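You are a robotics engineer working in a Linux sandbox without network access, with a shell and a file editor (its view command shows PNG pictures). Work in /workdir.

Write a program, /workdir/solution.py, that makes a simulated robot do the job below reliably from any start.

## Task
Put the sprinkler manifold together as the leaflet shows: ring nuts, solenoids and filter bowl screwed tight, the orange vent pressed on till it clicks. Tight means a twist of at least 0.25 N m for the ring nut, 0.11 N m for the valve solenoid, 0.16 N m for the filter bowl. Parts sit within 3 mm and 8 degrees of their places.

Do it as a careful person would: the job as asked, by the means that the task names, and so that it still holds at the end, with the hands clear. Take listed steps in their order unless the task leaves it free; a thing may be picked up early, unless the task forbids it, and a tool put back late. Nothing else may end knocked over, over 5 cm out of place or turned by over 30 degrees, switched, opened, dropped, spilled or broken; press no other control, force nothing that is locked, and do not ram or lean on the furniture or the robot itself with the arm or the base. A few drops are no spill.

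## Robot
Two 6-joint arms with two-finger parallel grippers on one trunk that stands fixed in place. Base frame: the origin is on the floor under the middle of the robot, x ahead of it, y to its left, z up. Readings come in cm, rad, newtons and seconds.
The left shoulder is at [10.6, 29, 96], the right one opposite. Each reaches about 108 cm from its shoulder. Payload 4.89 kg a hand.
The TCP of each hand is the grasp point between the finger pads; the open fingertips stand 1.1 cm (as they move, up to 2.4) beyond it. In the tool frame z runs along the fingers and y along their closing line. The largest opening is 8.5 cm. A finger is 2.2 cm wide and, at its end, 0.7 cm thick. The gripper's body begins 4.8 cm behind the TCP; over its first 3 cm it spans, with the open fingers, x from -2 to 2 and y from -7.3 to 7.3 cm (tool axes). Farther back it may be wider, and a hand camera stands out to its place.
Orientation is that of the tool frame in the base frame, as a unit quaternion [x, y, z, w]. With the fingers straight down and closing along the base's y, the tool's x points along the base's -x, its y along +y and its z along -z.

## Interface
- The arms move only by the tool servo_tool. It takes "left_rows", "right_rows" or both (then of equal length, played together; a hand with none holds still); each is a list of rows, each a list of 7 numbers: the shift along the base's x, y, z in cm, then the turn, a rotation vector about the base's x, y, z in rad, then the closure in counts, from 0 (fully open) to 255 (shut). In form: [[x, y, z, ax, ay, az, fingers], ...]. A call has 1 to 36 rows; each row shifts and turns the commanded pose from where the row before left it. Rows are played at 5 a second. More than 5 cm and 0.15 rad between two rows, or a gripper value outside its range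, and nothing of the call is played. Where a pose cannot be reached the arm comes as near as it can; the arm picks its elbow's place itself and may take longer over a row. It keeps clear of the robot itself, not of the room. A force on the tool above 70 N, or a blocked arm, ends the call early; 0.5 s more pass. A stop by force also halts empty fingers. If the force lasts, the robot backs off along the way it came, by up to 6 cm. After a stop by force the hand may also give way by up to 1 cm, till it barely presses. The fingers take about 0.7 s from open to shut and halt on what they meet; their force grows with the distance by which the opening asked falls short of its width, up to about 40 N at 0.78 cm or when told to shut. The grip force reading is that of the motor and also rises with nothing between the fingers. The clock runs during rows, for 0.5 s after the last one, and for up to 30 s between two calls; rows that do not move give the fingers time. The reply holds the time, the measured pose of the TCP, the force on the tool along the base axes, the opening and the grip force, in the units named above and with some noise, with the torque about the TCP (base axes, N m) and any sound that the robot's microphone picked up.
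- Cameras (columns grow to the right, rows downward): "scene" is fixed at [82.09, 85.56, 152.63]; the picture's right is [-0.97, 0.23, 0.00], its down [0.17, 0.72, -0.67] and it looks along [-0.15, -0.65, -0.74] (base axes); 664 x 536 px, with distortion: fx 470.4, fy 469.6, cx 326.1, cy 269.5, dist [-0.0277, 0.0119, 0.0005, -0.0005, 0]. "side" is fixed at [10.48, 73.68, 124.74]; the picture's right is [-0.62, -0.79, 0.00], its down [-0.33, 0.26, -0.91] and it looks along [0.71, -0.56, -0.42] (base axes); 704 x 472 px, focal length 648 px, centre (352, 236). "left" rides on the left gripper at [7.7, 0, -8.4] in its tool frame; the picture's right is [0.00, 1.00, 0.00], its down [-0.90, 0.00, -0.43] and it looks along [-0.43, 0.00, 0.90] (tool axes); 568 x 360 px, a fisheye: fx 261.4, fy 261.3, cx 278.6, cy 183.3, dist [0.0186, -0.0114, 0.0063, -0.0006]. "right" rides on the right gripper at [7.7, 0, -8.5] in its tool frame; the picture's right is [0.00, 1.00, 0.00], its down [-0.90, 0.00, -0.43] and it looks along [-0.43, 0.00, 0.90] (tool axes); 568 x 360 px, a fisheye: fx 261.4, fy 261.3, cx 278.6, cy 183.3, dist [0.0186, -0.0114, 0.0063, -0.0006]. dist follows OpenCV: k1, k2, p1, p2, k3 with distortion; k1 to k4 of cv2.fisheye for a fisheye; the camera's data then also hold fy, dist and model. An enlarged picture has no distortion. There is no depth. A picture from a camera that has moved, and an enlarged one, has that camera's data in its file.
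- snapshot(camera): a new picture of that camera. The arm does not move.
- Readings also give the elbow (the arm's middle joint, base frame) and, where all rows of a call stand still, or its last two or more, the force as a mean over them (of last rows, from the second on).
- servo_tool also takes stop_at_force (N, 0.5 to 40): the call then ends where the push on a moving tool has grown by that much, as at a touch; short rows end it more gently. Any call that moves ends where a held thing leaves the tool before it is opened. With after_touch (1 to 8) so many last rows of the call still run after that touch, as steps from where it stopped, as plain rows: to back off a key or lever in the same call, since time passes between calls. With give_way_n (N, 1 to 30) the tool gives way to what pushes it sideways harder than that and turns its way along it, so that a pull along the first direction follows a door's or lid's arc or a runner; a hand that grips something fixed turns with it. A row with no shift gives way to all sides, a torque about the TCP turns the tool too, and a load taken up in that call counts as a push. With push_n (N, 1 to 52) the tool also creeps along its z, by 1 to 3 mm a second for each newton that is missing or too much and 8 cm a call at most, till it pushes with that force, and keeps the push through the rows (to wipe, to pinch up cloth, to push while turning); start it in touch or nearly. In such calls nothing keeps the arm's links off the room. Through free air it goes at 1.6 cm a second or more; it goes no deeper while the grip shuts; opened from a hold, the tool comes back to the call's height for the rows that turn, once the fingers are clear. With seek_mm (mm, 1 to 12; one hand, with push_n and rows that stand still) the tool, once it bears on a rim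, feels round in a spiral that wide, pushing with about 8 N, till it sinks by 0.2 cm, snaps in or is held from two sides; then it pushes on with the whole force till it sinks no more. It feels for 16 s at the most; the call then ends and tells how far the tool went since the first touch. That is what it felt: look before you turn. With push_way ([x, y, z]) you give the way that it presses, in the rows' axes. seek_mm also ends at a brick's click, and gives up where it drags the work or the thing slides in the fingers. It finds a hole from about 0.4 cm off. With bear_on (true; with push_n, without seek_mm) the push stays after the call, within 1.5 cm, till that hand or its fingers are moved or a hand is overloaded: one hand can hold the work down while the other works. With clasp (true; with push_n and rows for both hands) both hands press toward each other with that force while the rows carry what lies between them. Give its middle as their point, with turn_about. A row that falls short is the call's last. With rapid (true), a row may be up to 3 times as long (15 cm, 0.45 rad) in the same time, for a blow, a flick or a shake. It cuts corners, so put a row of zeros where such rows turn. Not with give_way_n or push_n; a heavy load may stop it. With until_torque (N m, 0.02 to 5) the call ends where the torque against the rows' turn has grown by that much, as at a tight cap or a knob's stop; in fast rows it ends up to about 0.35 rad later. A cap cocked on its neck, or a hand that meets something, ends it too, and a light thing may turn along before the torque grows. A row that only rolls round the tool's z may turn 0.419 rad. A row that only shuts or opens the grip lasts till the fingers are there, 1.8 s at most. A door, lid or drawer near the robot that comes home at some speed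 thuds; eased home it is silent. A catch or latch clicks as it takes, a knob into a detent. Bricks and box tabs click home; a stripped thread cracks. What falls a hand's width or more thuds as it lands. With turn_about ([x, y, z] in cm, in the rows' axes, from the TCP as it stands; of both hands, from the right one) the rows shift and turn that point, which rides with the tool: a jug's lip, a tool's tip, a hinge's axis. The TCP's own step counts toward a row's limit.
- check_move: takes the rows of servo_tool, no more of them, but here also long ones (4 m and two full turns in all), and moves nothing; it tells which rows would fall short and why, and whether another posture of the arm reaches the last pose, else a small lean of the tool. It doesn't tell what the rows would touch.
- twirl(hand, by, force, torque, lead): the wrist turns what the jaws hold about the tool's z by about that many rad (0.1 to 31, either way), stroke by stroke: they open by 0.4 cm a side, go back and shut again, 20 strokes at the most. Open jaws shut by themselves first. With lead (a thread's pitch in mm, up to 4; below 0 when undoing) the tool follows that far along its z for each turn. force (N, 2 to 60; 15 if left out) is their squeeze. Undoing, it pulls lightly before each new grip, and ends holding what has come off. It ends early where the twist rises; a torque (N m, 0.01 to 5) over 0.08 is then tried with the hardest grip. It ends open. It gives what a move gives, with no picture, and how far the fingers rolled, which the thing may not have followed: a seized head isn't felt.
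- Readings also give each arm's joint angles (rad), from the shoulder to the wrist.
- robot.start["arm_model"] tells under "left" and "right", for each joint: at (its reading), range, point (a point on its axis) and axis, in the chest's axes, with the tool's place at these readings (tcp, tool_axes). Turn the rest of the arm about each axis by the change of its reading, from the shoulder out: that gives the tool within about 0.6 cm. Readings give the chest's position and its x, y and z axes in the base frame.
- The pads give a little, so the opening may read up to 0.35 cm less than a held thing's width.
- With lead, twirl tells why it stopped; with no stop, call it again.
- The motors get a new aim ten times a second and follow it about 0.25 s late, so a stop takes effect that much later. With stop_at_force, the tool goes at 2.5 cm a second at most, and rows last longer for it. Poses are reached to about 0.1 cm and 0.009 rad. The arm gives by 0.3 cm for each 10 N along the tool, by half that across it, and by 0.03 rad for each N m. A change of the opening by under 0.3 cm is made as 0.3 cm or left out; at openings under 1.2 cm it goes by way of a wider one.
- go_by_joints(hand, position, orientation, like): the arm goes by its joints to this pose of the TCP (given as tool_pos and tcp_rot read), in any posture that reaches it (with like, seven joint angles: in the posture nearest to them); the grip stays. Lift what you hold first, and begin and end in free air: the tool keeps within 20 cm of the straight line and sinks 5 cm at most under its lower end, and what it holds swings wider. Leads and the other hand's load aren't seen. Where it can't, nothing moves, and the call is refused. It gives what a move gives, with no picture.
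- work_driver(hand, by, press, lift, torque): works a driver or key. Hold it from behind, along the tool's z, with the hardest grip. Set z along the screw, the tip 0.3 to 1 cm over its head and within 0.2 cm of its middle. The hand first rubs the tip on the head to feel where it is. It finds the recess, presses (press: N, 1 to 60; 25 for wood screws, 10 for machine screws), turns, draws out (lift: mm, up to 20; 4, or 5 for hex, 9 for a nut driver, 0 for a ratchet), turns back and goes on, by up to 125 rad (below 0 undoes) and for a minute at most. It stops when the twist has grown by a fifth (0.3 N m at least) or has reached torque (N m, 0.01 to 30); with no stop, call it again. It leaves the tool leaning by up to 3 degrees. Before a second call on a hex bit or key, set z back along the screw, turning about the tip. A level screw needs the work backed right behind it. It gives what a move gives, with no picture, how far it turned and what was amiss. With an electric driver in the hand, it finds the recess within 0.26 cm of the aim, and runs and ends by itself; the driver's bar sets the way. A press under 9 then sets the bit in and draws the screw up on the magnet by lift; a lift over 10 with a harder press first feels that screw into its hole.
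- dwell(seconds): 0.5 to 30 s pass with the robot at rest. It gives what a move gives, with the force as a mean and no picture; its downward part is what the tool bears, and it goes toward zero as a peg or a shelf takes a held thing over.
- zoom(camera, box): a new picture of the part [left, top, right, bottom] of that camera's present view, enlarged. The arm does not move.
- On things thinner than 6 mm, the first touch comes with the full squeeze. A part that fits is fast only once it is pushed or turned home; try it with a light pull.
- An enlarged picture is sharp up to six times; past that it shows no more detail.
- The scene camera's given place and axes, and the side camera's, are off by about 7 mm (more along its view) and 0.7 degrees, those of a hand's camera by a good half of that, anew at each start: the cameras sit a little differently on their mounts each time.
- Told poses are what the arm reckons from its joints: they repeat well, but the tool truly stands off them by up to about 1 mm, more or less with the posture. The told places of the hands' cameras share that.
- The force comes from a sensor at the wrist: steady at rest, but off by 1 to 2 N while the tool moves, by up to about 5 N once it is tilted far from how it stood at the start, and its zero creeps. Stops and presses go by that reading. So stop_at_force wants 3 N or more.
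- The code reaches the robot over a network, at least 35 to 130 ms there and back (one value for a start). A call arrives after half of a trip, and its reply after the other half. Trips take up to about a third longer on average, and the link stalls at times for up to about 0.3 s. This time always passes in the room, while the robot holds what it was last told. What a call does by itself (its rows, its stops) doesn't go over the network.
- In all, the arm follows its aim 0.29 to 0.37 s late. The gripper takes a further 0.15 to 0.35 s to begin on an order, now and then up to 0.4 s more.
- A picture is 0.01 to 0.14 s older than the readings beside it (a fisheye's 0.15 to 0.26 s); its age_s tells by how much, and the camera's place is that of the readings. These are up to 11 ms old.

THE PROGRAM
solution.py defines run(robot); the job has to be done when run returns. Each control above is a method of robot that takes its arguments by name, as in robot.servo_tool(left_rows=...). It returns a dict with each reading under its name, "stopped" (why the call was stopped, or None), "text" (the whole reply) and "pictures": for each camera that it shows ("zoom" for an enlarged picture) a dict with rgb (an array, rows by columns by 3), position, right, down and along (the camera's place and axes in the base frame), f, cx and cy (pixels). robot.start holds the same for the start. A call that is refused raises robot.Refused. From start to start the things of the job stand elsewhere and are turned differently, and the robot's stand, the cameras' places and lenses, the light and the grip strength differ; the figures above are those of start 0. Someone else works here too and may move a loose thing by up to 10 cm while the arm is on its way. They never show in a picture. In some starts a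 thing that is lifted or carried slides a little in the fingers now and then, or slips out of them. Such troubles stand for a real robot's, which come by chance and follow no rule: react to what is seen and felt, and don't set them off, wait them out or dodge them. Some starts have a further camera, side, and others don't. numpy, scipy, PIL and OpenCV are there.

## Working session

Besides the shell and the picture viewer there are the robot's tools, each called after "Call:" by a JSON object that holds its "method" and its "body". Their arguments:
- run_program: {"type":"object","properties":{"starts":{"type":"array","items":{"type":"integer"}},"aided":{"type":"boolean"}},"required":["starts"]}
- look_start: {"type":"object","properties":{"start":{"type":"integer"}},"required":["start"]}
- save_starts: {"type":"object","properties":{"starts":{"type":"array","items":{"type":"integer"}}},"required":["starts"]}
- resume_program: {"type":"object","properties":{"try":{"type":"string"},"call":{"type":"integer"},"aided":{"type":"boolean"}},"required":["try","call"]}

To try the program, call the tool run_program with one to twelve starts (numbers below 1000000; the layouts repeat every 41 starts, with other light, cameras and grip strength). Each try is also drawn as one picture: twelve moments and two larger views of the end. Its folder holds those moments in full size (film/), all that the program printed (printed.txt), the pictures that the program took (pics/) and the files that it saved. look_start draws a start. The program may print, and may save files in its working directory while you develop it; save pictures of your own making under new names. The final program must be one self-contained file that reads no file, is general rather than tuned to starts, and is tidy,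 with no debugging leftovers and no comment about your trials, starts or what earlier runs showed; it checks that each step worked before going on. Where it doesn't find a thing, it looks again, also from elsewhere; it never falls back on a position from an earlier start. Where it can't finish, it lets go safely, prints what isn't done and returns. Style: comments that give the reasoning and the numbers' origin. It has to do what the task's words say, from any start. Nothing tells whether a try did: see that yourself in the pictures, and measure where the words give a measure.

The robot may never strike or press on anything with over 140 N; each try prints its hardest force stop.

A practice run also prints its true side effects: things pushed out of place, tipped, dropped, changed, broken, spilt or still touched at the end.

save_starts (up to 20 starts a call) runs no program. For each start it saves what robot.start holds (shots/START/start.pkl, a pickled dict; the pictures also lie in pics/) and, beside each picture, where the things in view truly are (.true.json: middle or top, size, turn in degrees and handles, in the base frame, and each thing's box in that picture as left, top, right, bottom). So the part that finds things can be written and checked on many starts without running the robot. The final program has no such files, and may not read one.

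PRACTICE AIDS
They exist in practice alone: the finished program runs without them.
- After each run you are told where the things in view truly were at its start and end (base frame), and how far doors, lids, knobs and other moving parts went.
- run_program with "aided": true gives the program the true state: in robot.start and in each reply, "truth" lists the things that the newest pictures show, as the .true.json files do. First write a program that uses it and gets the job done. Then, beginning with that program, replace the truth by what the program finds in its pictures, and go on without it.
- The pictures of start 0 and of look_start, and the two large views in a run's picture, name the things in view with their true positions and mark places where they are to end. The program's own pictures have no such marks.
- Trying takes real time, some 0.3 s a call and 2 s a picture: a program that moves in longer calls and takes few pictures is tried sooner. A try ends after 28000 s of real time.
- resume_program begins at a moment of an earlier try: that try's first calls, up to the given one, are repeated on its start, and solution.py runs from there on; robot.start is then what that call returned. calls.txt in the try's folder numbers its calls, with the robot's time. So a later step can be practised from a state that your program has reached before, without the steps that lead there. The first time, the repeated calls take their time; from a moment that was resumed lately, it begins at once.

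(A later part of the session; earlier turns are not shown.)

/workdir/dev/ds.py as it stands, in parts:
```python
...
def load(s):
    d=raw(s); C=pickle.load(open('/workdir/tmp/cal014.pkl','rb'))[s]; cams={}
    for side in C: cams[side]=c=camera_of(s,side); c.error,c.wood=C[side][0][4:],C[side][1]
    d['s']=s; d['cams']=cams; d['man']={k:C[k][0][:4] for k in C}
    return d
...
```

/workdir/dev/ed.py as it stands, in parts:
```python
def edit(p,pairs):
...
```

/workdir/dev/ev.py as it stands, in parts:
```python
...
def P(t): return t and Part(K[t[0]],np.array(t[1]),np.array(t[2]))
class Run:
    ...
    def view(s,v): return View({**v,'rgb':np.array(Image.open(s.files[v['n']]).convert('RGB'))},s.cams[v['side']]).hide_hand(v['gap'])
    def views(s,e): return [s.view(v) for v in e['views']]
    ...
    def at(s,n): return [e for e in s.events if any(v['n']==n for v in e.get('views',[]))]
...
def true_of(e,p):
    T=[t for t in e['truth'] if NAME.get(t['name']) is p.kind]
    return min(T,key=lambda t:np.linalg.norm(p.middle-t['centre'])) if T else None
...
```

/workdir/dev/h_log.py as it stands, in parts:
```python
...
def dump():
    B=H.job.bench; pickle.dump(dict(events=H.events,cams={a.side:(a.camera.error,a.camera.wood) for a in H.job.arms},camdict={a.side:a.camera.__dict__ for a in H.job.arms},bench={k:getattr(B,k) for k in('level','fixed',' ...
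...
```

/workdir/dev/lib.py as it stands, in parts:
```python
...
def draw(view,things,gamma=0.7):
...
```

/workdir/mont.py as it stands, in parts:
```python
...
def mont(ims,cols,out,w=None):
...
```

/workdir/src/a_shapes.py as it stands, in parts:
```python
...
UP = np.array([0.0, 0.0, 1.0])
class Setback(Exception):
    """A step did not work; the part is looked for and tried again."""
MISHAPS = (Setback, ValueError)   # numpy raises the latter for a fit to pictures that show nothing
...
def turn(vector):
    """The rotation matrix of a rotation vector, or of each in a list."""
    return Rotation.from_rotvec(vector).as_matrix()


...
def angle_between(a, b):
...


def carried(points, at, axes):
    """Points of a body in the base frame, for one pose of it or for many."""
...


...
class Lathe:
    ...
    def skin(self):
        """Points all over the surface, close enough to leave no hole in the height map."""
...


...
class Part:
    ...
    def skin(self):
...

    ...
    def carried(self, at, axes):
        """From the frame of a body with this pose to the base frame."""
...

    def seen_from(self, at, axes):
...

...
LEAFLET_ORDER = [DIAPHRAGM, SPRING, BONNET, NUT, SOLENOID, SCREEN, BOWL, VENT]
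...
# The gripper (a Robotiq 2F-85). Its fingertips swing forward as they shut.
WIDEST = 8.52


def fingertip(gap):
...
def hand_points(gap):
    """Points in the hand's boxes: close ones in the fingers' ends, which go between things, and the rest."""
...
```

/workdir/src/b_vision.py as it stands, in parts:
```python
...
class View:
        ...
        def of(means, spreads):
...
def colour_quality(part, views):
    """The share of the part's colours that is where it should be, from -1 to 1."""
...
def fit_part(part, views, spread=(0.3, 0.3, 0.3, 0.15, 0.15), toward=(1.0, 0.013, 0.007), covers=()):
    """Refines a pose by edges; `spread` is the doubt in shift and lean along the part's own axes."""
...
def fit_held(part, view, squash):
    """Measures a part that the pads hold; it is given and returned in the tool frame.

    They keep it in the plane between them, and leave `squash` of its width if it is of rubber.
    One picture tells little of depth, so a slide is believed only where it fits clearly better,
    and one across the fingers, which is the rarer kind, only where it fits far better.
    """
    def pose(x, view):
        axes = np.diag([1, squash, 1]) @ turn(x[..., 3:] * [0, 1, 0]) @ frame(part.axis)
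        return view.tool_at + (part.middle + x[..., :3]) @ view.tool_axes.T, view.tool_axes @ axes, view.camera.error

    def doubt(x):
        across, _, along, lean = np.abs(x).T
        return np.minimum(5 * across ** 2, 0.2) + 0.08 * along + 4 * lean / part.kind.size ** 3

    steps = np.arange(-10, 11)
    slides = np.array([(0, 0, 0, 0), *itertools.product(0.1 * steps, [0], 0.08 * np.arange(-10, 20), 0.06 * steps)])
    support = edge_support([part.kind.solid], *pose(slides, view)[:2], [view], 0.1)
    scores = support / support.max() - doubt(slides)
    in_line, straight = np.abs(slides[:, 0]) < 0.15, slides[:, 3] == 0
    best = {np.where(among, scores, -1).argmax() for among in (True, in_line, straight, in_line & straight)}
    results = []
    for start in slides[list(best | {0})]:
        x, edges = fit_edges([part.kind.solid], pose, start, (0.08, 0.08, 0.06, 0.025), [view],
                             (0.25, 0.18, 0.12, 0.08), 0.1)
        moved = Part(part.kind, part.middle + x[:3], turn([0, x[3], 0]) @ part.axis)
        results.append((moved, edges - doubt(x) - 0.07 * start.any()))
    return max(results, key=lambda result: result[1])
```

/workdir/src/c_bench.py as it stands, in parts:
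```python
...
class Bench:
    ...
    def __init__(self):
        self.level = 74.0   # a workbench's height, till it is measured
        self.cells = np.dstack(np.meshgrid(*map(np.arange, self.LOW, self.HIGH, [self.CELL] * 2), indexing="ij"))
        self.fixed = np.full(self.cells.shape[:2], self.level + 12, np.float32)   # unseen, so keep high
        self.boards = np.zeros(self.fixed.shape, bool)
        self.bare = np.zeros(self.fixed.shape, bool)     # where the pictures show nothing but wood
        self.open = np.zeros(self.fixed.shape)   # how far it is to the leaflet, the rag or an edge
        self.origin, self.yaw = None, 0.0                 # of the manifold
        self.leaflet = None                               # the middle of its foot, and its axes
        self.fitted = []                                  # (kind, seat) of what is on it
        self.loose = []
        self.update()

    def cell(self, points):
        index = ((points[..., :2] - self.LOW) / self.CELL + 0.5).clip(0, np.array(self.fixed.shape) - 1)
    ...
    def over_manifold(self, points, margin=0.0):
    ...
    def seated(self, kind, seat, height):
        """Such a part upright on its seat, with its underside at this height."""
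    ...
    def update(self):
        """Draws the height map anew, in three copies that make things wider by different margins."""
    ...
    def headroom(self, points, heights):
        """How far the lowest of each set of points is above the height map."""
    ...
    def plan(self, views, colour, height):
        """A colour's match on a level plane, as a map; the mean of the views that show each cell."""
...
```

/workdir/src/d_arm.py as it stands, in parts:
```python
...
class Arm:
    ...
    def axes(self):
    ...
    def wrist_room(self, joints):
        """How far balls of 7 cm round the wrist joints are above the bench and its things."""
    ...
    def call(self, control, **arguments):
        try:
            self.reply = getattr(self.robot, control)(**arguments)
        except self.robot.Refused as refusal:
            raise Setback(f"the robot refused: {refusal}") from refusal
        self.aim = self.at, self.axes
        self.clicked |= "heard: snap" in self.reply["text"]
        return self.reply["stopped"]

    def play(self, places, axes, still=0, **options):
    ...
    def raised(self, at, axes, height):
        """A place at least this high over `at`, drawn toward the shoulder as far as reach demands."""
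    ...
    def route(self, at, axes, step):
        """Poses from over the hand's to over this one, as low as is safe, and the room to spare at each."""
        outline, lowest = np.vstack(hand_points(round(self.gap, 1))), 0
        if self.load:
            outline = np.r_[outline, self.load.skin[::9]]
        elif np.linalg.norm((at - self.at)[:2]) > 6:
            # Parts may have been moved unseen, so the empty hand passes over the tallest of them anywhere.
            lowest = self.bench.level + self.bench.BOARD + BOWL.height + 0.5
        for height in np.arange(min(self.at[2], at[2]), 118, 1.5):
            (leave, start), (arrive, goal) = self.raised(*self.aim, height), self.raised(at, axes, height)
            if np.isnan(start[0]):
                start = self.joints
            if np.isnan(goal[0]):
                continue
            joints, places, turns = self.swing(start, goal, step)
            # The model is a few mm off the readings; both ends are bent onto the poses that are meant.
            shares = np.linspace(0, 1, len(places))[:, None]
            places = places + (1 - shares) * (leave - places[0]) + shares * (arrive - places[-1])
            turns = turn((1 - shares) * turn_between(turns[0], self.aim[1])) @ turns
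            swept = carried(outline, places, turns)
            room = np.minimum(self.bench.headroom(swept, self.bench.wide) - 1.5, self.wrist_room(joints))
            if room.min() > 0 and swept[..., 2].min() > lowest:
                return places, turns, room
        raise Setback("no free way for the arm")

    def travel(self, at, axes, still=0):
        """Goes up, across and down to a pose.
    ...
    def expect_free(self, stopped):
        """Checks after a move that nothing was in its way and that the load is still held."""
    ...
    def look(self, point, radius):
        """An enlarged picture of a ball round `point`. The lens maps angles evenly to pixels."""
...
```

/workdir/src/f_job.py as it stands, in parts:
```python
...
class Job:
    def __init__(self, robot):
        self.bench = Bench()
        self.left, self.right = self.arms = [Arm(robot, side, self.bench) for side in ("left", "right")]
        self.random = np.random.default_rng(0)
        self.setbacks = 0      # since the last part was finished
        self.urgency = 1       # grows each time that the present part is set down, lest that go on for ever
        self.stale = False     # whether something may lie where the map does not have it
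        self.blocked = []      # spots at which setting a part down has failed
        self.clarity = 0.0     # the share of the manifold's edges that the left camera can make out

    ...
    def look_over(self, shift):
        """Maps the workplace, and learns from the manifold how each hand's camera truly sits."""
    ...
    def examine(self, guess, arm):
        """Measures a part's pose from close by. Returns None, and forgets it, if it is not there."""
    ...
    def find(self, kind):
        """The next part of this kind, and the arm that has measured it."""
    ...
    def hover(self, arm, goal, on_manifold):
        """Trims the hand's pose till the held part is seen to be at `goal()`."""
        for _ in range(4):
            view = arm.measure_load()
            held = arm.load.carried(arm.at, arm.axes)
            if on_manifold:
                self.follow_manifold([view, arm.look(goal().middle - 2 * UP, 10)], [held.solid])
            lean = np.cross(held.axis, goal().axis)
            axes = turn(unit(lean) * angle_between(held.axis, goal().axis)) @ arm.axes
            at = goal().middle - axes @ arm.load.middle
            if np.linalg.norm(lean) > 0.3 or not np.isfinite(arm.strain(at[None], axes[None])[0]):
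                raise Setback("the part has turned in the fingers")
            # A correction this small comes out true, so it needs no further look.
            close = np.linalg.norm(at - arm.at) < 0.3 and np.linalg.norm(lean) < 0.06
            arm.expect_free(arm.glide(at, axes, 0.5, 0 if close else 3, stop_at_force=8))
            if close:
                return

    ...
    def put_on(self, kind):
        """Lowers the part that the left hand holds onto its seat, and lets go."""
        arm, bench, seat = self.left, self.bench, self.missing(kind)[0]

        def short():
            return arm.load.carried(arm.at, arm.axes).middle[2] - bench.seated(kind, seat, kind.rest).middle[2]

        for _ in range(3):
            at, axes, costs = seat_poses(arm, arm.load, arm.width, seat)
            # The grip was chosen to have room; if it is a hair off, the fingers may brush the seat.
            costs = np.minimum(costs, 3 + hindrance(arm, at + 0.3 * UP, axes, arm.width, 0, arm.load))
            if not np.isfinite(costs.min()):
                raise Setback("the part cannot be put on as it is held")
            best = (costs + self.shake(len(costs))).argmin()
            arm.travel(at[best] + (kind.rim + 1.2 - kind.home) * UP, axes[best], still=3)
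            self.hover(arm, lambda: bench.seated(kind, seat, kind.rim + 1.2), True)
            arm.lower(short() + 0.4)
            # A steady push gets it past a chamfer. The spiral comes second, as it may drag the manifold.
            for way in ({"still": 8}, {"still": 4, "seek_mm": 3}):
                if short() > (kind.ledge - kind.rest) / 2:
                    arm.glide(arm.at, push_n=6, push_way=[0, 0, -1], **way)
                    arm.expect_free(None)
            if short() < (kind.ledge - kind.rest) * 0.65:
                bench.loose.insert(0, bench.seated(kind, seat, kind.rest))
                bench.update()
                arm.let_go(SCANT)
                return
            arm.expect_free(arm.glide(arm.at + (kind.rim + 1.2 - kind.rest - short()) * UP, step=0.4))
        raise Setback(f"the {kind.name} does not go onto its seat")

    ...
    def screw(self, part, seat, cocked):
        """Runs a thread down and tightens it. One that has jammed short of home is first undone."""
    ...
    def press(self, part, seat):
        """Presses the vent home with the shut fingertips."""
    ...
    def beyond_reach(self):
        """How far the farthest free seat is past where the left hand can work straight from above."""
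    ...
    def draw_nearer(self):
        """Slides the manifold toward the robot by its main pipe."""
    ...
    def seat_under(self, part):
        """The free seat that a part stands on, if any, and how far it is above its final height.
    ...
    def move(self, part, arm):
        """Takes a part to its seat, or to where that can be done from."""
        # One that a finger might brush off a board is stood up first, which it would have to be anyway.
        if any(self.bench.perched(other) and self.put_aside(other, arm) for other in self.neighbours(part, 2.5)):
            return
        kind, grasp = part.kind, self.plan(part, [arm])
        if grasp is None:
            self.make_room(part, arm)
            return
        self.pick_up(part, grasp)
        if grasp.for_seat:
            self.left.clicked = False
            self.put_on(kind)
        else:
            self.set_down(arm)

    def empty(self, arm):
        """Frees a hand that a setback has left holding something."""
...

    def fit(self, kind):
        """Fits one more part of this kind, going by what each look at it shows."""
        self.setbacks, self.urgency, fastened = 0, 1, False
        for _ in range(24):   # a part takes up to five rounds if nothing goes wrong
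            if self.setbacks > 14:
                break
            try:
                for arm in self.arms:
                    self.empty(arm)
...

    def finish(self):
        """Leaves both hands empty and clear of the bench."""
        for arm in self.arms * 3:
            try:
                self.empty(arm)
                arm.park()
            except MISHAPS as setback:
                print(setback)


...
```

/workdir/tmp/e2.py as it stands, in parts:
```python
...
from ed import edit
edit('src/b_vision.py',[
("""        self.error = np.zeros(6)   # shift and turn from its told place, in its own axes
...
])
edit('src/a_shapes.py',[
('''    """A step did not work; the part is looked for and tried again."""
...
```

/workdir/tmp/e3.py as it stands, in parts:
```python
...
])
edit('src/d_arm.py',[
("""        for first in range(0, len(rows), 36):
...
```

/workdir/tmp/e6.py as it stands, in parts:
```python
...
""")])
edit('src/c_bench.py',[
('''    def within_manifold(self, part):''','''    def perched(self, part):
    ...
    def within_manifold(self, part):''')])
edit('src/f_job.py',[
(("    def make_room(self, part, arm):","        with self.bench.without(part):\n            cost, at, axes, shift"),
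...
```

View /workdir/tmp/m.png

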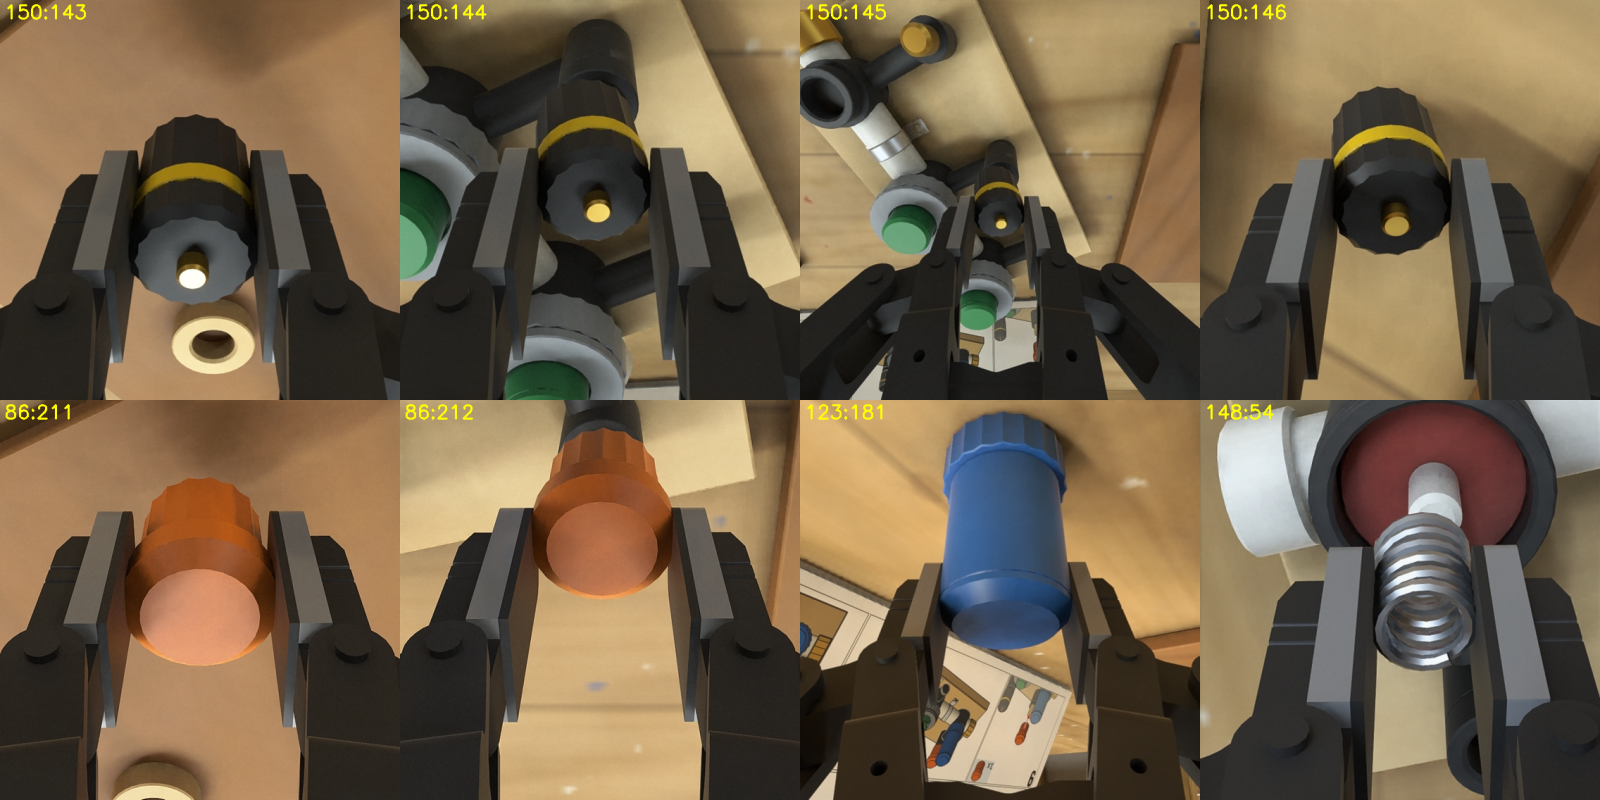

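```bash
cd /workdir; cat dev/lib.py | head -30; cat dev/ed.py; python3 - <<'E'
import sys; sys.path.insert(0,'dev')
from ed import edit
edit('src/b_vision.py',[("0.08 * np.arange(-10, 20), 0.06 * steps)])","0.08 * np.arange(-10, 36), 0.06 * steps)])")])
E
cd dev; cat > t_held.py <<'E'
from ev import *
import sys,re
def one(d):
    run,start=map(int,re.findall(r'(\d+)_start(\d+)',d)[0]); out=[]
    try: R=Run(run,start)
    except Exception as x: return out
    for e in R.of('load'):
        b=P(e['before']); old=P(e['r']); t=true_of(e,b.carried(e['at'],e['axes']))
        if t is None: continue
        v=R.views(e)[0]; r,m=fit_held(b,v,min(1,e['views'][0]['gap']/e['width']))
        f=lambda p:(np.array(t['centre'])-p.carried(e['at'],e['axes']).middle)@e['axes']
        pw=r.carried(e['at'],e['axes'])
        out.append(dict(run=run,start=start,kind=b.kind.name,n=e['views'][0]['n'],slide=f(b),old=f(old),new=f(r),m=m,c=colour_quality(pw,[v]),c0=colour_quality(b.carried(e['at'],e['axes']),[v]),turn=np.degrees(angle_between(r.axis,b.axis)),d=r.middle-b.middle))
    return out
if __name__=='__main__':
    ds=[d for d in sorted(glob.glob('/workdir/runs/0*_start*')) if int(os.path.basename(d)[:3]) in map(int,sys.argv[1:]) and os.path.exists(d+'/log.pkl')]
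    rows=sum(Pool(2).map(one,ds,1),[]); pickle.dump(rows,open('/workdir/tmp/held.pkl','wb'))
    print(len(rows))
    for r in rows:
        if max(np.linalg.norm(r[k]) for k in ('slide','new'))>0.45 or r['m']<0.42: print(r['run'],r['start'],r['kind'],r['n'],'slide',r['slide'].round(2),'old',r['old'].round(2),'new',r['new'].round(2),f"m{r['m']:.2f} c{r['c']:.2f} c0 {r['c0']:.2f} turn {r['turn']:.0f}")
E
time OMP_NUM_THREADS=1 python3 t_held.py 27 28 29 32
```

```text
import glob,sys,pickle,time
sys.path.insert(0,'/workdir')
from mont import mont
exec(''.join(open(f).read() for f in sorted(glob.glob('/workdir/src/[a-z]_*.py'))))
np.set_printoptions(precision=2,suppress=True,linewidth=200)
NAME={'valve diaphragm':DIAPHRAGM,'bonnet spring':SPRING,'valve bonnet':BONNET,'ring nut':NUT,'valve solenoid':SOLENOID,'filter screen':SCREEN,'filter bowl':BOWL,'air vent':VENT}
def draw(view,things,gamma=0.7):
    im=(255*(view.rgb[...,::-1]/255.)**gamma).astype(np.uint8).copy()
    im[~view.clear]=im[~view.clear]//2+np.uint8([60,0,0])
    for t in things:
        sol,o,F=([t.kind.solid],t.middle,frame(t.axis)) if isinstance(t,Part) else t
        eye=(view.place()[0]-o)@F; P=np.vstack([s.edges(eye,0.15)[0] for s in sol])
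        rays=P[:,None]+unit(eye-P)[:,None]*SIGHT_STEPS[:,None]
        P=P[np.all([s.distance(rays).min(1)>-0.045 for s in sol],0)]
        for u in view.project(P@F.T+o).clip(-1e4,1e4): cv2.circle(im,tuple(np.round(u*16).astype(int)),12,(255,0,255),-1,cv2.LINE_AA,4)
    return im
def camera_of(start,side):
    st=pickle.load(open(f'/workdir/shots/{start}/start.pkl','rb')); return Camera(st['pictures'][side],np.array(st[side+'_tool_pos']),Rotation.from_quat(st[side+'_tcp_rot']).as_matrix())
CAMERA_AT=np.array([7.7,0,-8.45]); CAMERA_AXES=turn([0,-.445,0])@spin(np.pi/2)
def edit(p,pairs):
    p='/workdir/'+p; s=open(p).read()
    for a,b in pairs:
        if isinstance(a,tuple):
            i=s.index(a[0]); j=s.index(a[1],i) if a[1] else len(s); s=s[:i]+b+s[j:]
        else:
            assert s.count(a)==1,(p,a,s.count(a)); s=s.replace(a,b)
    open(p,'w').write(s)
1175
27 84 spring 54 slide [-0.03  0.01 -0.09] old [-0.05 -0.01 -0.57] new [-0.05 -0.01 -0.57] m0.61 c0.43 c0 0.63 turn 0
27 84 spring 56 slide [-0.05  0.05 -0.56] old [-0.05  0.04 -0.56] new [-0.05  0.04 -0.56] m0.69 c0.36 c0 0.35 turn 0
27 85 filter bowl 177 slide [-0.28  0.04  0.19] old [-0.16  0.04  0.36] new [-0.16  0.04  0.36] m0.39 c0.58 c0 0.56 turn 0
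27 85 filter bowl 184 slide [0.18 0.13 0.77] old [ 0.16  0.13 -0.04] new [ 0.16  0.13 -0.04] m0.61 c0.88 c0 0.56 turn 0
27 86 air vent 212 slide [ 0.51 -0.13  1.38] old [ 0.51 -0.13  1.38] new [-0.1  -0.13  0.25] m0.59 c0.89 c0 -0.13 turn 1
27 86 air vent 214 slide [ 0.42 -0.17  1.35] old [ 0.42 -0.17  1.35] new [-0.18 -0.17  0.24] m0.52 c0.92 c0 -0.12 turn 1
27 86 air vent 216 slide [ 0.39 -0.13  1.31] old [ 0.39 -0.13  1.31] new [-0.19 -0.13  0.35] m0.52 c0.95 c0 -0.07 turn 7
27 86 air vent 218 slide [ 0.37 -0.12  1.35] old [ 0.37 -0.12  1.35] new [-0.22 -0.13  0.31] m0.45 c0.92 c0 -0.11 turn 4
27 88 bonnet 74 slide [ 0.03 -0.07  0.57] old [ 0.02 -0.07 -0.04] new [ 0.02 -0.07 -0.04] m0.63 c0.81 c0 0.60 turn 0
28 91 spring 60 slide [ 0.27 -0.15 -0.15] old [ 0.3  -0.16 -0.3 ] new [ 0.3  -0.16 -0.3 ] m0.73 c0.57 c0 0.50 turn 0
28 91 spring 61 slide [ 0.29 -0.19 -0.34] old [ 0.29 -0.2  -0.34] new [ 0.29 -0.2  -0.34] m0.81 c0.61 c0 0.60 turn 0
28 94 bonnet 81 slide [0.09 0.02 0.45] old [0.08 0.03 0.06] new [0.08 0.03 0.06] m0.67 c0.84 c0 0.59 turn 0
32 123 filter bowl 181 slide [ 0.86 -0.17  0.74] old [-0.15 -0.18  0.27] new [-0.15 -0.18  0.27] m0.47 c0.74 c0 0.49 turn 6
32 123 filter bowl 198 slide [-0.11  0.19  2.1 ] old [-0.1   0.2   2.09] new [-0.12  0.16  0.08] m0.42 c0.75 c0 0.12 turn 0
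32 123 filter bowl 200 slide [-0.16  0.1   2.05] old [-0.37  0.09  0.52] new [-0.19  0.08  0.06] m0.46 c0.78 c0 0.24 turn 0
32 123 filter bowl 202 slide [-0.29  0.09  0.52] old [-0.3   0.09  0.52] new [-0.3   0.09  0.52] m0.74 c0.63 c0 0.63 turn 0
32 123 filter bowl 204 slide [-0.34  0.13  0.48] old [-0.33  0.11  0.48] new [-0.33  0.11  0.48] m0.78 c0.63 c0 0.63 turn 1
32 148 spring 54 slide [ 0.31 -0.16 -0.36] old [ 0.31 -0.17 -0.36] new [ 0.31 -0.17 -0.36] m0.87 c0.60 c0 0.62 turn 0
32 150 solenoid 144 slide [ 0.02 -0.27  1.66] old [ 0.05 -0.29  1.27] new [ 0.05 -0.29  1.27] m0.53 c0.04 c0 -0.14 turn 31
32 150 solenoid 146 slide [ 0.05 -0.2   1.26] old [ 0.06 -0.22  1.27] new [ 0.06 -0.22  1.27] m0.68 c-0.03 c0 -0.03 turn 0
real	3m26.911s
user	6m41.383s
sys	0m3.722s
```

```bash
cd /workdir/dev; cat > t_h1.py <<'E'
from ev import *
R=Run(32,150); e=[x for x in R.at(144) if x['e']=='load'][0]; b=P(e['before']); v=R.views(e)[0]; t=true_of(e,b.carried(e['at'],e['axes'])); print(t)
ims=[]
for dz,dy,lean in((0,0,0),(1.66,-.27,0),(1.66,0,0),(1.66,0,.1),(1.66,0,-.1)):
    p=Part(b.kind,b.middle+[0,dy,dz],turn([0,lean,0])@b.axis).carried(e['at'],e['axes']); q,ed=fit_part(p,[v],(.1,.1,.1,.1,.1)); print(dz,dy,lean,colour_quality(p,[v]),ed,colour_quality(q,[v]),q.seen_from(e['at'],e['axes']).middle-b.middle,q.seen_from(e['at'],e['axes']).axis)
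    ims.append(draw(v,[q]))
ims.append(draw(v,[P(e['r']).carried(e['at'],e['axes'])]))
mont(ims,3,'/workdir/tmp/m.png',500)
E
python3 t_h1.py
```

```text
{'name': 'valve solenoid', 'centre': [78.8, 22.7, 82.4], 'size': [2.6, 2.6, 4.8], 'yaw': -24.0, 'tilt': 6, 'foot_top_z': [79.8, 84.9]}
0 0 0 -0.13872350822758886 0.4991055428981781 -0.14253172212391507 [-0.03 -0.02 -0.02] [ 0.03  0.   -1.  ]
1.66 -0.27 0 0.25808967532554017 0.48641762137413025 0.4159777420306421 [ 0.   -0.23  1.66] [-0.01  0.04 -1.  ]
1.66 0 0 0.46161497297225057 0.6704545021057129 0.5840258065731294 [ 0.02 -0.05  1.67] [ 0.02  0.05 -1.  ]
1.66 0 0.1 0.3479307621852305 0.3727361559867859 0.3923370071654482 [ 0.05 -0.01  1.7 ] [-0.13  0.02 -0.99]
1.66 0 -0.1 0.4658459204749205 0.6109694242477417 0.5507440794696156 [-0.   -0.04  1.65] [ 0.05  0.04 -1.  ]
```

View /workdir/tmp/m.png

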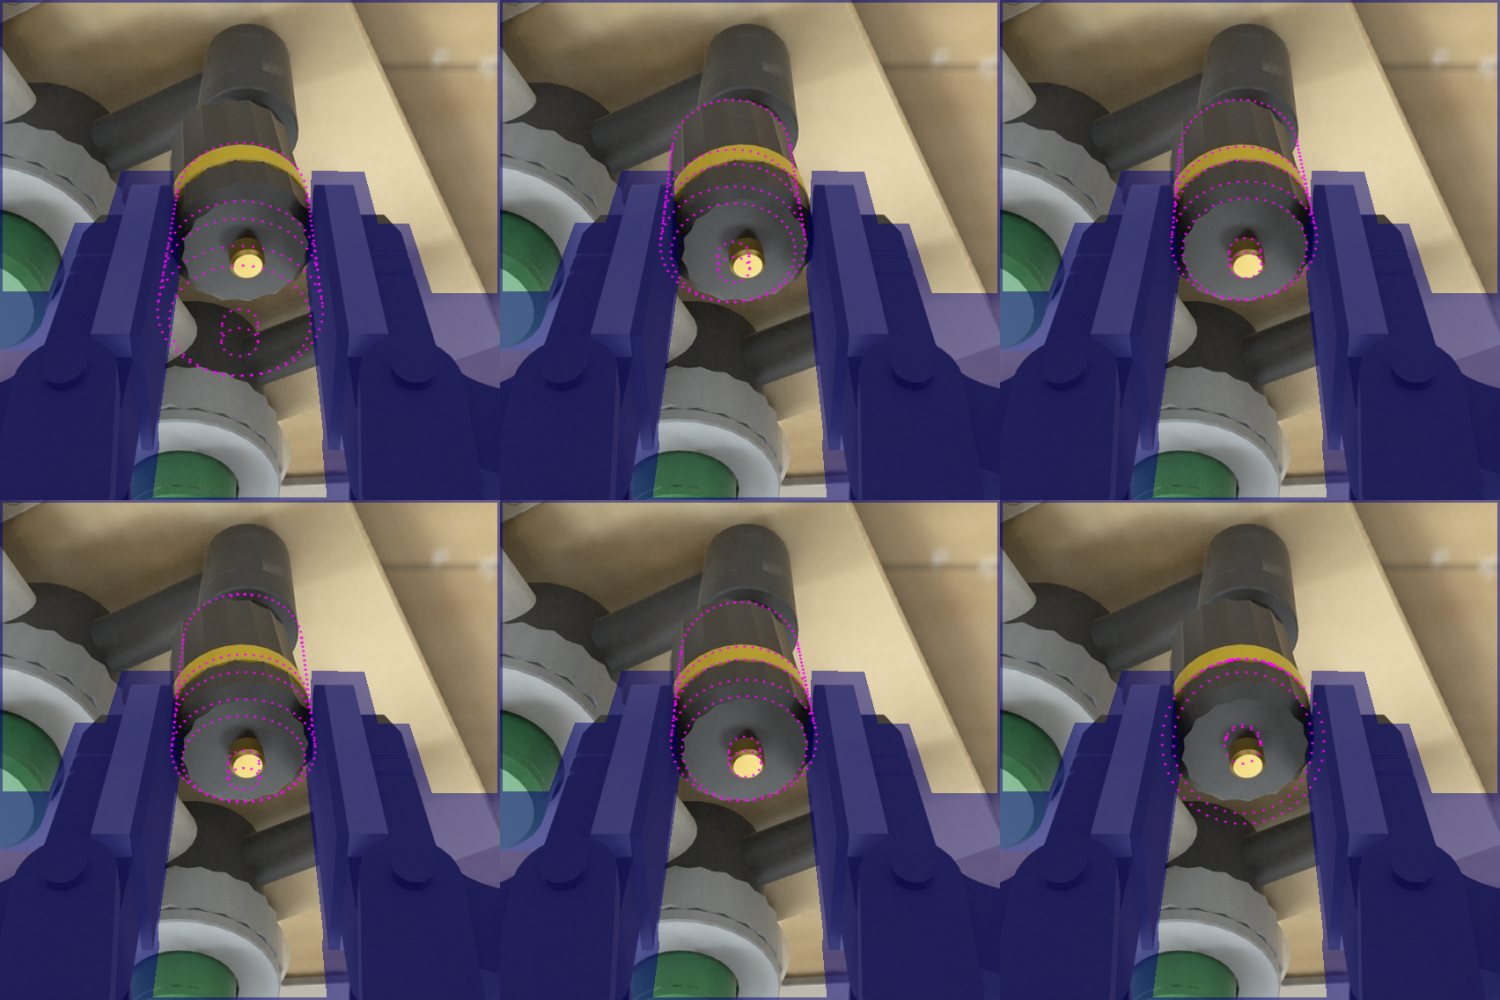

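```bash
cd /workdir; python3 - <<'E'
import sys; sys.path.insert(0,'dev')
from ed import edit
edit('src/b_vision.py',[("""        results.append((moved, edges - doubt(x) - 0.07 * start.any()))
""","""        colours = colour_quality(moved.carried(view.tool_at, view.tool_axes), [view])
        results.append((moved, edges + 0.5 * colours - doubt(x) - 0.07 * start.any()))
""")])
E
cd dev; sed -i "s/r\['m'\]<0.42/r['m']<0.66/" t_held.py; cp ../tmp/held.pkl ../tmp/held0.pkl; time OMP_NUM_THREADS=1 python3 t_held.py 27 28 29 32; python3 - <<'E'
import pickle,numpy as np
A=pickle.load(open('/workdir/tmp/held0.pkl','rb')); B=pickle.load(open('/workdir/tmp/held.pkl','rb'))
for a,b in zip(A,B):
    if np.linalg.norm(a['new']-b['new'])>0.12: print('chg',a['run'],a['start'],a['kind'],a['n'],a['new'].round(2),b['new'].round(2),round(a['turn']),round(b['turn']))
for k in sorted({b['kind'] for b in B}): print(k,np.percentile([b['m'] for b in B if b['kind']==k],[0,2,10,50]).round(2))
E
```

```text
1175
27 84 spring 56 slide [-0.05  0.05 -0.56] old [-0.05  0.04 -0.56] new [-0.05  0.04 -0.56] m0.84 c0.36 c0 0.35 turn 0
27 85 filter bowl 184 slide [0.18 0.13 0.77] old [ 0.16  0.13 -0.04] new [ 0.16  0.13 -0.04] m1.04 c0.88 c0 0.56 turn 0
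27 86 air vent 212 slide [ 0.51 -0.13  1.38] old [ 0.51 -0.13  1.38] new [-0.1  -0.13  0.25] m1.04 c0.89 c0 -0.13 turn 1
27 86 air vent 214 slide [ 0.42 -0.17  1.35] old [ 0.42 -0.17  1.35] new [-0.18 -0.17  0.24] m0.99 c0.92 c0 -0.12 turn 1
27 86 air vent 216 slide [ 0.39 -0.13  1.31] old [ 0.39 -0.13  1.31] new [-0.19 -0.13  0.35] m0.99 c0.95 c0 -0.07 turn 7
27 86 air vent 218 slide [ 0.37 -0.12  1.35] old [ 0.37 -0.12  1.35] new [-0.22 -0.13  0.31] m0.90 c0.92 c0 -0.11 turn 4
27 88 bonnet 74 slide [ 0.03 -0.07  0.57] old [ 0.02 -0.07 -0.04] new [ 0.02 -0.07 -0.04] m1.03 c0.81 c0 0.60 turn 0
27 89 spring 49 slide [-0.07  0.15 -0.17] old [-0.04  0.16 -0.16] new [-0.04  0.16 -0.16] m0.60 c0.30 c0 0.38 turn 0
27 90 diaphragm 33 slide [ 0.09 -0.06  0.08] old [ 0.08 -0.05  0.08] new [ 0.08 -0.05  0.08] m0.58 c-0.02 c0 0.00 turn 0
28 91 spring 60 slide [ 0.27 -0.15 -0.15] old [ 0.3  -0.16 -0.3 ] new [ 0.3  -0.16 -0.3 ] m0.99 c0.57 c0 0.50 turn 0
28 91 spring 61 slide [ 0.29 -0.19 -0.34] old [ 0.29 -0.2  -0.34] new [ 0.29 -0.2  -0.34] m1.12 c0.61 c0 0.60 turn 0
28 94 bonnet 81 slide [0.09 0.02 0.45] old [0.08 0.03 0.06] new [0.08 0.03 0.06] m1.10 c0.84 c0 0.59 turn 0
28 98 diaphragm 23 slide [ 0.17 -0.07  0.07] old [ 0.04 -0.11 -0.1 ] new [ 0.04 -0.11 -0.1 ] m0.65 c-0.18 c0 0.10 turn 0
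29 101 spring 53 slide [-0.24  0.   -0.02] old [-0.28  0.01 -0.04] new [-0.28  0.01 -0.04] m0.57 c0.08 c0 0.14 turn 0
29 104 diaphragm 23 slide [-0.16  0.08  0.24] old [-0.18  0.1  -0.08] new [-0.18  0.1  -0.08] m0.56 c-0.04 c0 0.09 turn 0
29 105 diaphragm 23 slide [ 0.15 -0.1   0.3 ] old [ 0.02 -0.1   0.13] new [ 0.05 -0.06  0.26] m0.60 c0.07 c0 0.36 turn 0
29 99 spring 53 slide [-0.03  0.13 -0.15] old [-0.06  0.12 -0.16] new [-0.06  0.12 -0.16] m0.61 c0.29 c0 0.39 turn 0
32 123 filter bowl 181 slide [ 0.86 -0.17  0.74] old [-0.15 -0.18  0.27] new [-0.15 -0.18  0.27] m0.86 c0.74 c0 0.49 turn 6
32 123 filter bowl 198 slide [-0.11  0.19  2.1 ] old [-0.1   0.2   2.09] new [-0.12  0.16  0.08] m0.78 c0.75 c0 0.12 turn 0
32 123 filter bowl 200 slide [-0.16  0.1   2.05] old [-0.37  0.09  0.52] new [-0.19  0.08  0.06] m0.86 c0.78 c0 0.24 turn 0
32 123 filter bowl 202 slide [-0.29  0.09  0.52] old [-0.3   0.09  0.52] new [-0.3   0.09  0.52] m1.08 c0.63 c0 0.63 turn 0
32 123 filter bowl 204 slide [-0.34  0.13  0.48] old [-0.33  0.11  0.48] new [-0.33  0.11  0.48] m1.11 c0.63 c0 0.63 turn 1
32 148 spring 54 slide [ 0.31 -0.16 -0.36] old [ 0.31 -0.17 -0.36] new [ 0.31 -0.17 -0.36] m1.22 c0.60 c0 0.62 turn 0
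32 150 solenoid 144 slide [ 0.02 -0.27  1.66] old [ 0.05 -0.29  1.27] new [ 0.01 -0.29 -0.1 ] m0.59 c0.57 c0 -0.14 turn 0
32 150 solenoid 146 slide [ 0.05 -0.2   1.26] old [ 0.06 -0.22  1.27] new [ 0.06 -0.22  1.27] m0.72 c-0.03 c0 -0.03 turn 0
chg 27 84 spring 44 [-0.05  0.1   0.15] [-0.04  0.11  0.32] 0 0
chg 27 84 spring 54 [-0.05 -0.01 -0.57] [-0.02  0.01 -0.08] 0 0
chg 27 85 filter bowl 177 [-0.16  0.04  0.36] [-0.15  0.06  0.19] 0 3
chg 27 86 bonnet 91 [-0.1  -0.08  0.19] [-0.05 -0.08  0.05] 0 0
chg 27 86 filter bowl 180 [-0.32 -0.04 -0.18] [ 0.17 -0.02 -0.09] 0 0
chg 27 86 filter bowl 186 [ 0.04 -0.1   0.42] [-0.03 -0.05  0.02] 3 1
chg 27 88 spring 53 [ 0.12 -0.03  0.02] [ 0.16 -0.05 -0.29] 0 0
chg 27 88 spring 54 [ 0.15 -0.09  0.06] [ 0.17 -0.07 -0.25] 0 0
chg 27 90 spring 53 [ 0.1  -0.14  0.08] [ 0.11 -0.13 -0.16] 0 4
chg 28 91 spring 53 [ 0.24 -0.17  0.07] [ 0.26 -0.18 -0.08] 0 0
chg 28 93 filter screen 173 [-0.21 -0.03  0.05] [-0.05 -0.03 -0.26] 0 4
chg 28 94 solenoid 135 [-0.04  0.07  0.06] [-0.1   0.06  0.2 ] 0 0
chg 28 95 ring nut 121 [0.01 0.16 0.06] [ 0.08  0.17 -0.04] 1 0
chg 28 96 solenoid 116 [ 0.09 -0.05  0.06] [ 0.03 -0.06  0.19] 1 0
chg 28 98 bonnet 79 [-0.   -0.08  0.06] [ 0.12 -0.1  -0.13] 0 0
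chg 29 100 filter bowl 183 [-0.12 -0.1  -0.04] [-0.11 -0.09 -0.39] 0 3
chg 29 105 diaphragm 23 [ 0.02 -0.1   0.13] [ 0.05 -0.06  0.26] 0 0
chg 29 99 diaphragm 33 [-0.06  0.19  0.08] [-0.13  0.2   0.21] 0 0
chg 32 123 spring 67 [0.04 0.11 0.08] [ 0.06  0.1  -0.31] 0 0
chg 32 123 solenoid 131 [-0.2   0.05  0.25] [-0.12  0.06  0.14] 1 0
chg 32 126 bonnet 89 [-0.06 -0.16  0.11] [ 0.07 -0.19 -0.16] 1 0
chg 32 148 ring nut 103 [-0.01 -0.15  0.16] [ 0.07 -0.15  0.06] 0 1
chg 32 149 air vent 218 [-0.08  0.13  0.05] [-0.01  0.13 -0.07] 0 1
chg 32 150 solenoid 144 [ 0.05 -0.29  1.27] [ 0.01 -0.29 -0.1 ] 31 0
chg 32 171 solenoid 155 [ 0.03 -0.03  0.16] [ 0.08 -0.03  0.02] 0 0
air vent [0.86 0.93 1.13 1.27]
bonnet [0.94 1.03 1.17 1.25]
diaphragm [0.56 0.64 0.75 0.85]
filter bowl [0.67 0.76 0.93 1.16]
filter screen [0.79 0.82 0.9  1.06]
ring nut [0.85 0.96 1.05 1.18]
solenoid [0.59 0.72 0.84 1.08]
spring [0.57 0.66 0.77 0.94]
real	3m38.870s
user	7m1.985s
sys	0m5.824s
```

```bash
cd /workdir; python3 - <<'E'
import sys; sys.path.insert(0,'dev')
from ed import edit
edit('src/b_vision.py',[("edges + 0.5 * colours - doubt(x)","edges + 0.6 * min(colours, 0.4) - doubt(x)"),
("""    and one across the fingers, which is the rarer kind, only where it fits far better.
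""","""    and one across the fingers, which is the rarer kind, only where it fits far better. The colours
    are too coarse for that, and only rule out a pose that is far off.
"""),
("""    steps = np.arange(-10, 11)
    slides = np.array([(0, 0, 0, 0), *itertools.product(0.1 * steps, [0], 0.08 * np.arange(-10, 36), 0.06 * steps)])
""","""    steps = np.arange(-10, 11)
    slides = np.array([(0, 0, 0, 0), *itertools.product(0.1 * steps, [0], np.arange(-0.8, SLIDE, 0.08), 0.06 * steps)])
""")])
edit('src/a_shapes.py',[("WIDEST = 8.52\n","WIDEST = 8.52\nSLIDE = 2.8   # how far a part, gripped as deep as it is here, can slide before it is past the fingertips\n")])
edit('src/c_bench.py',[("""        self.loose = []
        self.update()
""","""        self.loose = []
        self.disturbed = False                            # whether something may have been knocked off its seat
        self.update()
""")])
edit('src/d_arm.py',[("""        self.clicked |= "heard: snap" in self.reply["text"]
""","""        self.clicked |= "heard: snap" in self.reply["text"]
        self.bench.disturbed |= "heard: thud" in self.reply["text"]
"""),
("""        outline, lowest = np.vstack(hand_points(round(self.gap, 1))), 0
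        if self.load:
            outline = np.r_[outline, self.load.skin[::9]]
""","""        outline, lowest, keep_above = np.vstack(hand_points(round(self.gap, 1))), 0, self.bench.wide + 1.5
        if self.load:
            # Even if the part slides down in the fingers, it has to clear all that could be knocked over.
            outline = np.r_[outline, self.load.skin[::9]]
            keep_above[self.bench.wide > self.bench.level + self.bench.HOLDER + 0.3] += SLIDE - 1.5
"""),
("self.bench.headroom(swept, self.bench.wide) - 1.5, self.wrist_room(joints))","self.bench.headroom(swept, keep_above), self.wrist_room(joints))")])
edit('src/f_job.py',[
("""        self.stale = False     # whether something may lie where the map does not have it
""","""        self.fastened = False  # whether the present part has been screwed or pressed since it was put on
        self.stale = False     # whether something may lie where the map does not have it
"""),
("""            # A correction this small comes out true, so it needs no further look.
            close = np.linalg.norm(at - arm.at) < 0.3 and np.linalg.norm(lean) < 0.06
""","""            # A sideways correction this small comes out true, so it needs no further look.
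            close = np.linalg.norm((at - arm.at)[:2]) < 0.3 and np.linalg.norm(lean) < 0.06
"""),
("""            arm.travel(at[best] + (kind.rim + 1.2 - kind.home) * UP, axes[best], still=3)
""","""            above = arm.raised(at[best], axes[best], at[best, 2] + kind.rim + SLIDE - kind.home)[0]
            arm.travel(above, axes[best], still=3)
"""),
("""                    arm.expect_free(None)
            if short() < (kind.ledge - kind.rest) * 0.65:
""","""                    arm.expect_free(None)
            if bench.disturbed:
                raise Setback("something was heard to fall")
            if short() < (kind.ledge - kind.rest) * 0.65:
"""),
("""        kind, grasp = part.kind, self.plan(part, [arm])
""","""        # Nothing is covered up while it is in doubt.
        kind, grasp = part.kind, self.plan(part, [arm], for_seat=not self.bench.disturbed)
"""),
(("    def fit(self, kind):","    def finish(self):"),'''    def accept(self, part, seat):
        self.bench.loose.remove(part)
        self.bench.fitted.append((part.kind, seat))
        self.bench.update()
        self.fastened = False

    def recheck(self):
        """Sees whether the parts that nothing holds on their seats as yet are still there."""
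        bench = self.bench
        for seat, kind in {seat: kind for kind, seat in bench.fitted}.items():   # the topmost on each
            if kind.rest == kind.home:
                bench.fitted.remove((kind, seat))
                part = self.examine(bench.seated(kind, seat, kind.home), self.left)
                if part and self.seat_under(part)[0] == seat:
                    self.accept(part, seat)
                else:
                    self.stale = True
        bench.disturbed = False

    def advance(self, kind):
        """Looks at the next part of this kind, and takes the step that its state calls for."""
        for arm in self.arms:
            self.empty(arm)
        part, arm = self.find(kind)
        seat, above = self.seat_under(part)
        if self.bench.disturbed and not self.bench.over_manifold(part.middle):   # there it might hide a seat
            self.recheck()
        elif self.beyond_reach():
            self.draw_nearer()
        elif seat is None:
            self.fastened = False
            self.move(part, arm)
        elif kind.rest == kind.home or (self.fastened and above < 0.28):   # loose threads stand 0.4 higher
            self.accept(part, seat)
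        elif kind.pitch:
            self.screw(part, seat, cocked=self.fastened)
            self.fastened = True
        else:
            self.press(part, seat)
            self.fastened = True

    def fit_one_more(self):
        """Goes on till one more part than now is fitted; returns whether that was achieved."""
        self.setbacks, self.urgency, count = 0, 1, len(self.bench.fitted)
        for _ in range(36):   # a part takes up to five steps if nothing goes wrong, and a mishap adds three
            kind = next(filter(self.missing, LEAFLET_ORDER))
            try:
                self.advance(kind)
            except MISHAPS as setback:
                print(f"{kind.name}: {setback}")
                self.setbacks += 1
                self.stale = self.bench.disturbed = True
            if len(self.bench.fitted) > count or self.setbacks > 14:
                break
        return len(self.bench.fitted) > count

    def assemble(self):
        for shift in (0, 6, -6):
            try:
                self.look_over(shift)
            except MISHAPS as setback:
                print(setback)
            else:
                # The leaflet's order is binding, so a part that cannot be fitted ends the work.
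                return all(self.fit_one_more() for kind in LEAFLET_ORDER for _ in kind.seats)
        return False

''')])
E
grep -n "Job,'fit'\|\.fit(\|'fit'" dev/h_*.py; cat dev/h_resume.py dev/h_drop.py; sed -n 1,60p src/a_shapes.py
```

```text
dev/h_drop.py:21:@wrap(Job,'fit')
dev/h_log.py:88:@wrap(Job,'fit')
dev/h_log.py:90:    H.events.append(dict(e='fit',kind=kind.name,**state())); say('=====',kind.name); r=old(s,kind); dump(); return r
dev/h_resume.py:11:    all(job.fit(k) for k in todo[:int(count)]); job.finish()

# ======== development harness: goes on from a logged state (tmp/resume.txt: folder, call, number of parts to fit)
def plain_run(robot):
    folder,call,count=open('/workdir/tmp/resume.txt').read().split(); d=pickle.load(open(f'/workdir/runs/{folder}/log.pkl','rb')); K={k.name:k for k in LEAFLET_ORDER}
    e=[e.get('after',e) for e in d['events'] if e.get('after',e)['call']<=int(call)][-1]
    st=pickle.load(open('/workdir/shots/0/start.pkl','rb')); robot.start={**st,**robot.dwell(seconds=.5),'pictures':st['pictures']}
    job=Job(robot); B=job.bench; B.__dict__.update(d['bench']); B.origin,B.yaw=e['origin'],e['yaw']; B.fitted=[(K[n],x) for n,x in e['fitted']]
    B.loose=[Part(K[p[0]],p[1],p[2]) for p in e['loose']]; B.update(); job.clarity=.55
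    for a in job.arms: a.camera.__dict__.update(d['camdict'][a.side]); a.aim=a.at,a.axes; a.closure=255 if a.gap<.2 else int(max(0,255*(1-a.gap/WIDEST)))
    todo=[k for k in LEAFLET_ORDER for _ in job.missing(k)]
    all(job.fit(k) for k in todo[:int(count)]); job.finish()

# ======== development harness: the harness itself lets parts fall, to exercise the recovery
H.rng=np.random.default_rng(time.time_ns()%2**31); H.dropped=set(); H.P=0.5
@wrap(Job,'pick_up')
def _(old,s,part,g):
    old(s,part,g); arm=g.arm; B=s.bench; key=(part.kind.name,len(B.fitted)); R=H.rng
    if key in H.dropped: return
    H.dropped.add(key)
    if R.random()>H.P: return
    seat=B.seated(part.kind,s.missing(part.kind)[0],part.kind.rim).middle; outline=np.vstack([*hand_points(round(arm.gap+1.2,1)),arm.load.skin[::9]])
    for _ in range(60):
        u=min(1,R.uniform(0.1,1.2)); axes=arm.axes@turn([0,R.uniform(-1,1),0]); at=part.middle*(1-u)+seat*u+R.normal(size=3)*2.5-axes@arm.load.middle
        v=spin(R.uniform(0,7))[:,0]*1.2; way=at+np.arange(5)[:,None]*v; T=np.array([axes]*5)
        way[:,2]+=R.uniform(1.6,4)-B.headroom(carried(outline,way,T),B.wide).min()
        if axes[2,2]<-.4 and np.isfinite(arm.strain(way,T)).all() and B.open[B.cell(at)]>6: break
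    else: return
    arm.travel(way[0],axes); p=arm.load.carried(arm.at,arm.axes); arm.closure=int(max(0,255*(1-(arm.gap+1.2)/WIDEST))); arm.play(way[1:],T[1:]); arm.load=None
    arm.glide(arm.aim[0]+4*UP); r=arm.robot.snapshot(camera='scene'); keep=H.truth; H.truth=r['truth']; e=terr(p); H.truth=keep
    q=e and p.middle-e[0]; say('DROP',p.kind.name,'from',p.middle,'to',q,'tilt',e and e[1],'local',e and (q-B.origin)@spin(B.yaw))
    raise Setback('harness drop')
@wrap(Job,'fit')
def _(old,s,kind):
    if not s.missing(kind): return True
    try:
        if old(s,kind): return True
    except RuntimeError: traceback.print_exc(limit=-3,file=H.log)
    say('LOST',kind.name); seat=s.missing(kind)[0]; s.setbacks=0; s.stale=True; H.sb=0; dump(); H.lost=getattr(H,'lost',0)+1
    for k in LEAFLET_ORDER: k.seats=[x for x in k.seats if x!=seat or (k,x) in s.bench.fitted]
    return H.lost<3
"""Puts the sprinkler manifold together as its leaflet shows.

Every part is a solid of revolution, so its pose is a middle and an axis. The hand cameras
find it by laying its known shape over their pictures. The left hand, which reaches all seats
with its fingers straight down, does the fitting; a part that lies on its side or out of that
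hand's reach is first stood up where it can be taken from above. Each step is checked, and
whatever has moved, slid or fallen is looked for again.

Units are cm, rad, N and N m. Shapes and colours were measured in the cameras' pictures.
"""
import contextlib
import functools
import itertools
from dataclasses import dataclass

import cv2
import numpy as np
from scipy.spatial.transform import Rotation

UP = np.array([0.0, 0.0, 1.0])


class Setback(Exception):
    """A step did not work; the part is looked for and tried again."""


MISHAPS = (Setback, ValueError)   # numpy raises the latter for a fit to pictures that show nothing


# ---------------------------------------------------------------- geometry

def unit(v):
    v = np.asarray(v, float)
    return v / np.maximum(np.linalg.norm(v, axis=-1, keepdims=True), 1e-12)


def dot(a, b):
    return (a * b).sum(-1)


def turn(vector):
    """The rotation matrix of a rotation vector, or of each in a list."""
    return Rotation.from_rotvec(vector).as_matrix()


def turn_between(old, new):
    """The rotation vector, in base axes, from one orientation to another."""
    return Rotation.from_matrix(new @ np.swapaxes(old, -1, -2)).as_rotvec()


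def spin(angle):
    """A turn about the vertical."""
    return turn(np.outer(angle, UP)).reshape(np.shape(angle) + (3, 3))


def frame(axis, toward=(1.0, 0.013, 0.007)):
    """Axes (as columns) with z along `axis` and x as near to `toward` as can be."""
    z = unit(axis)
    y = unit(np.cross(z, toward))
    return np.stack([np.cross(y, z), y, z], -1)
```

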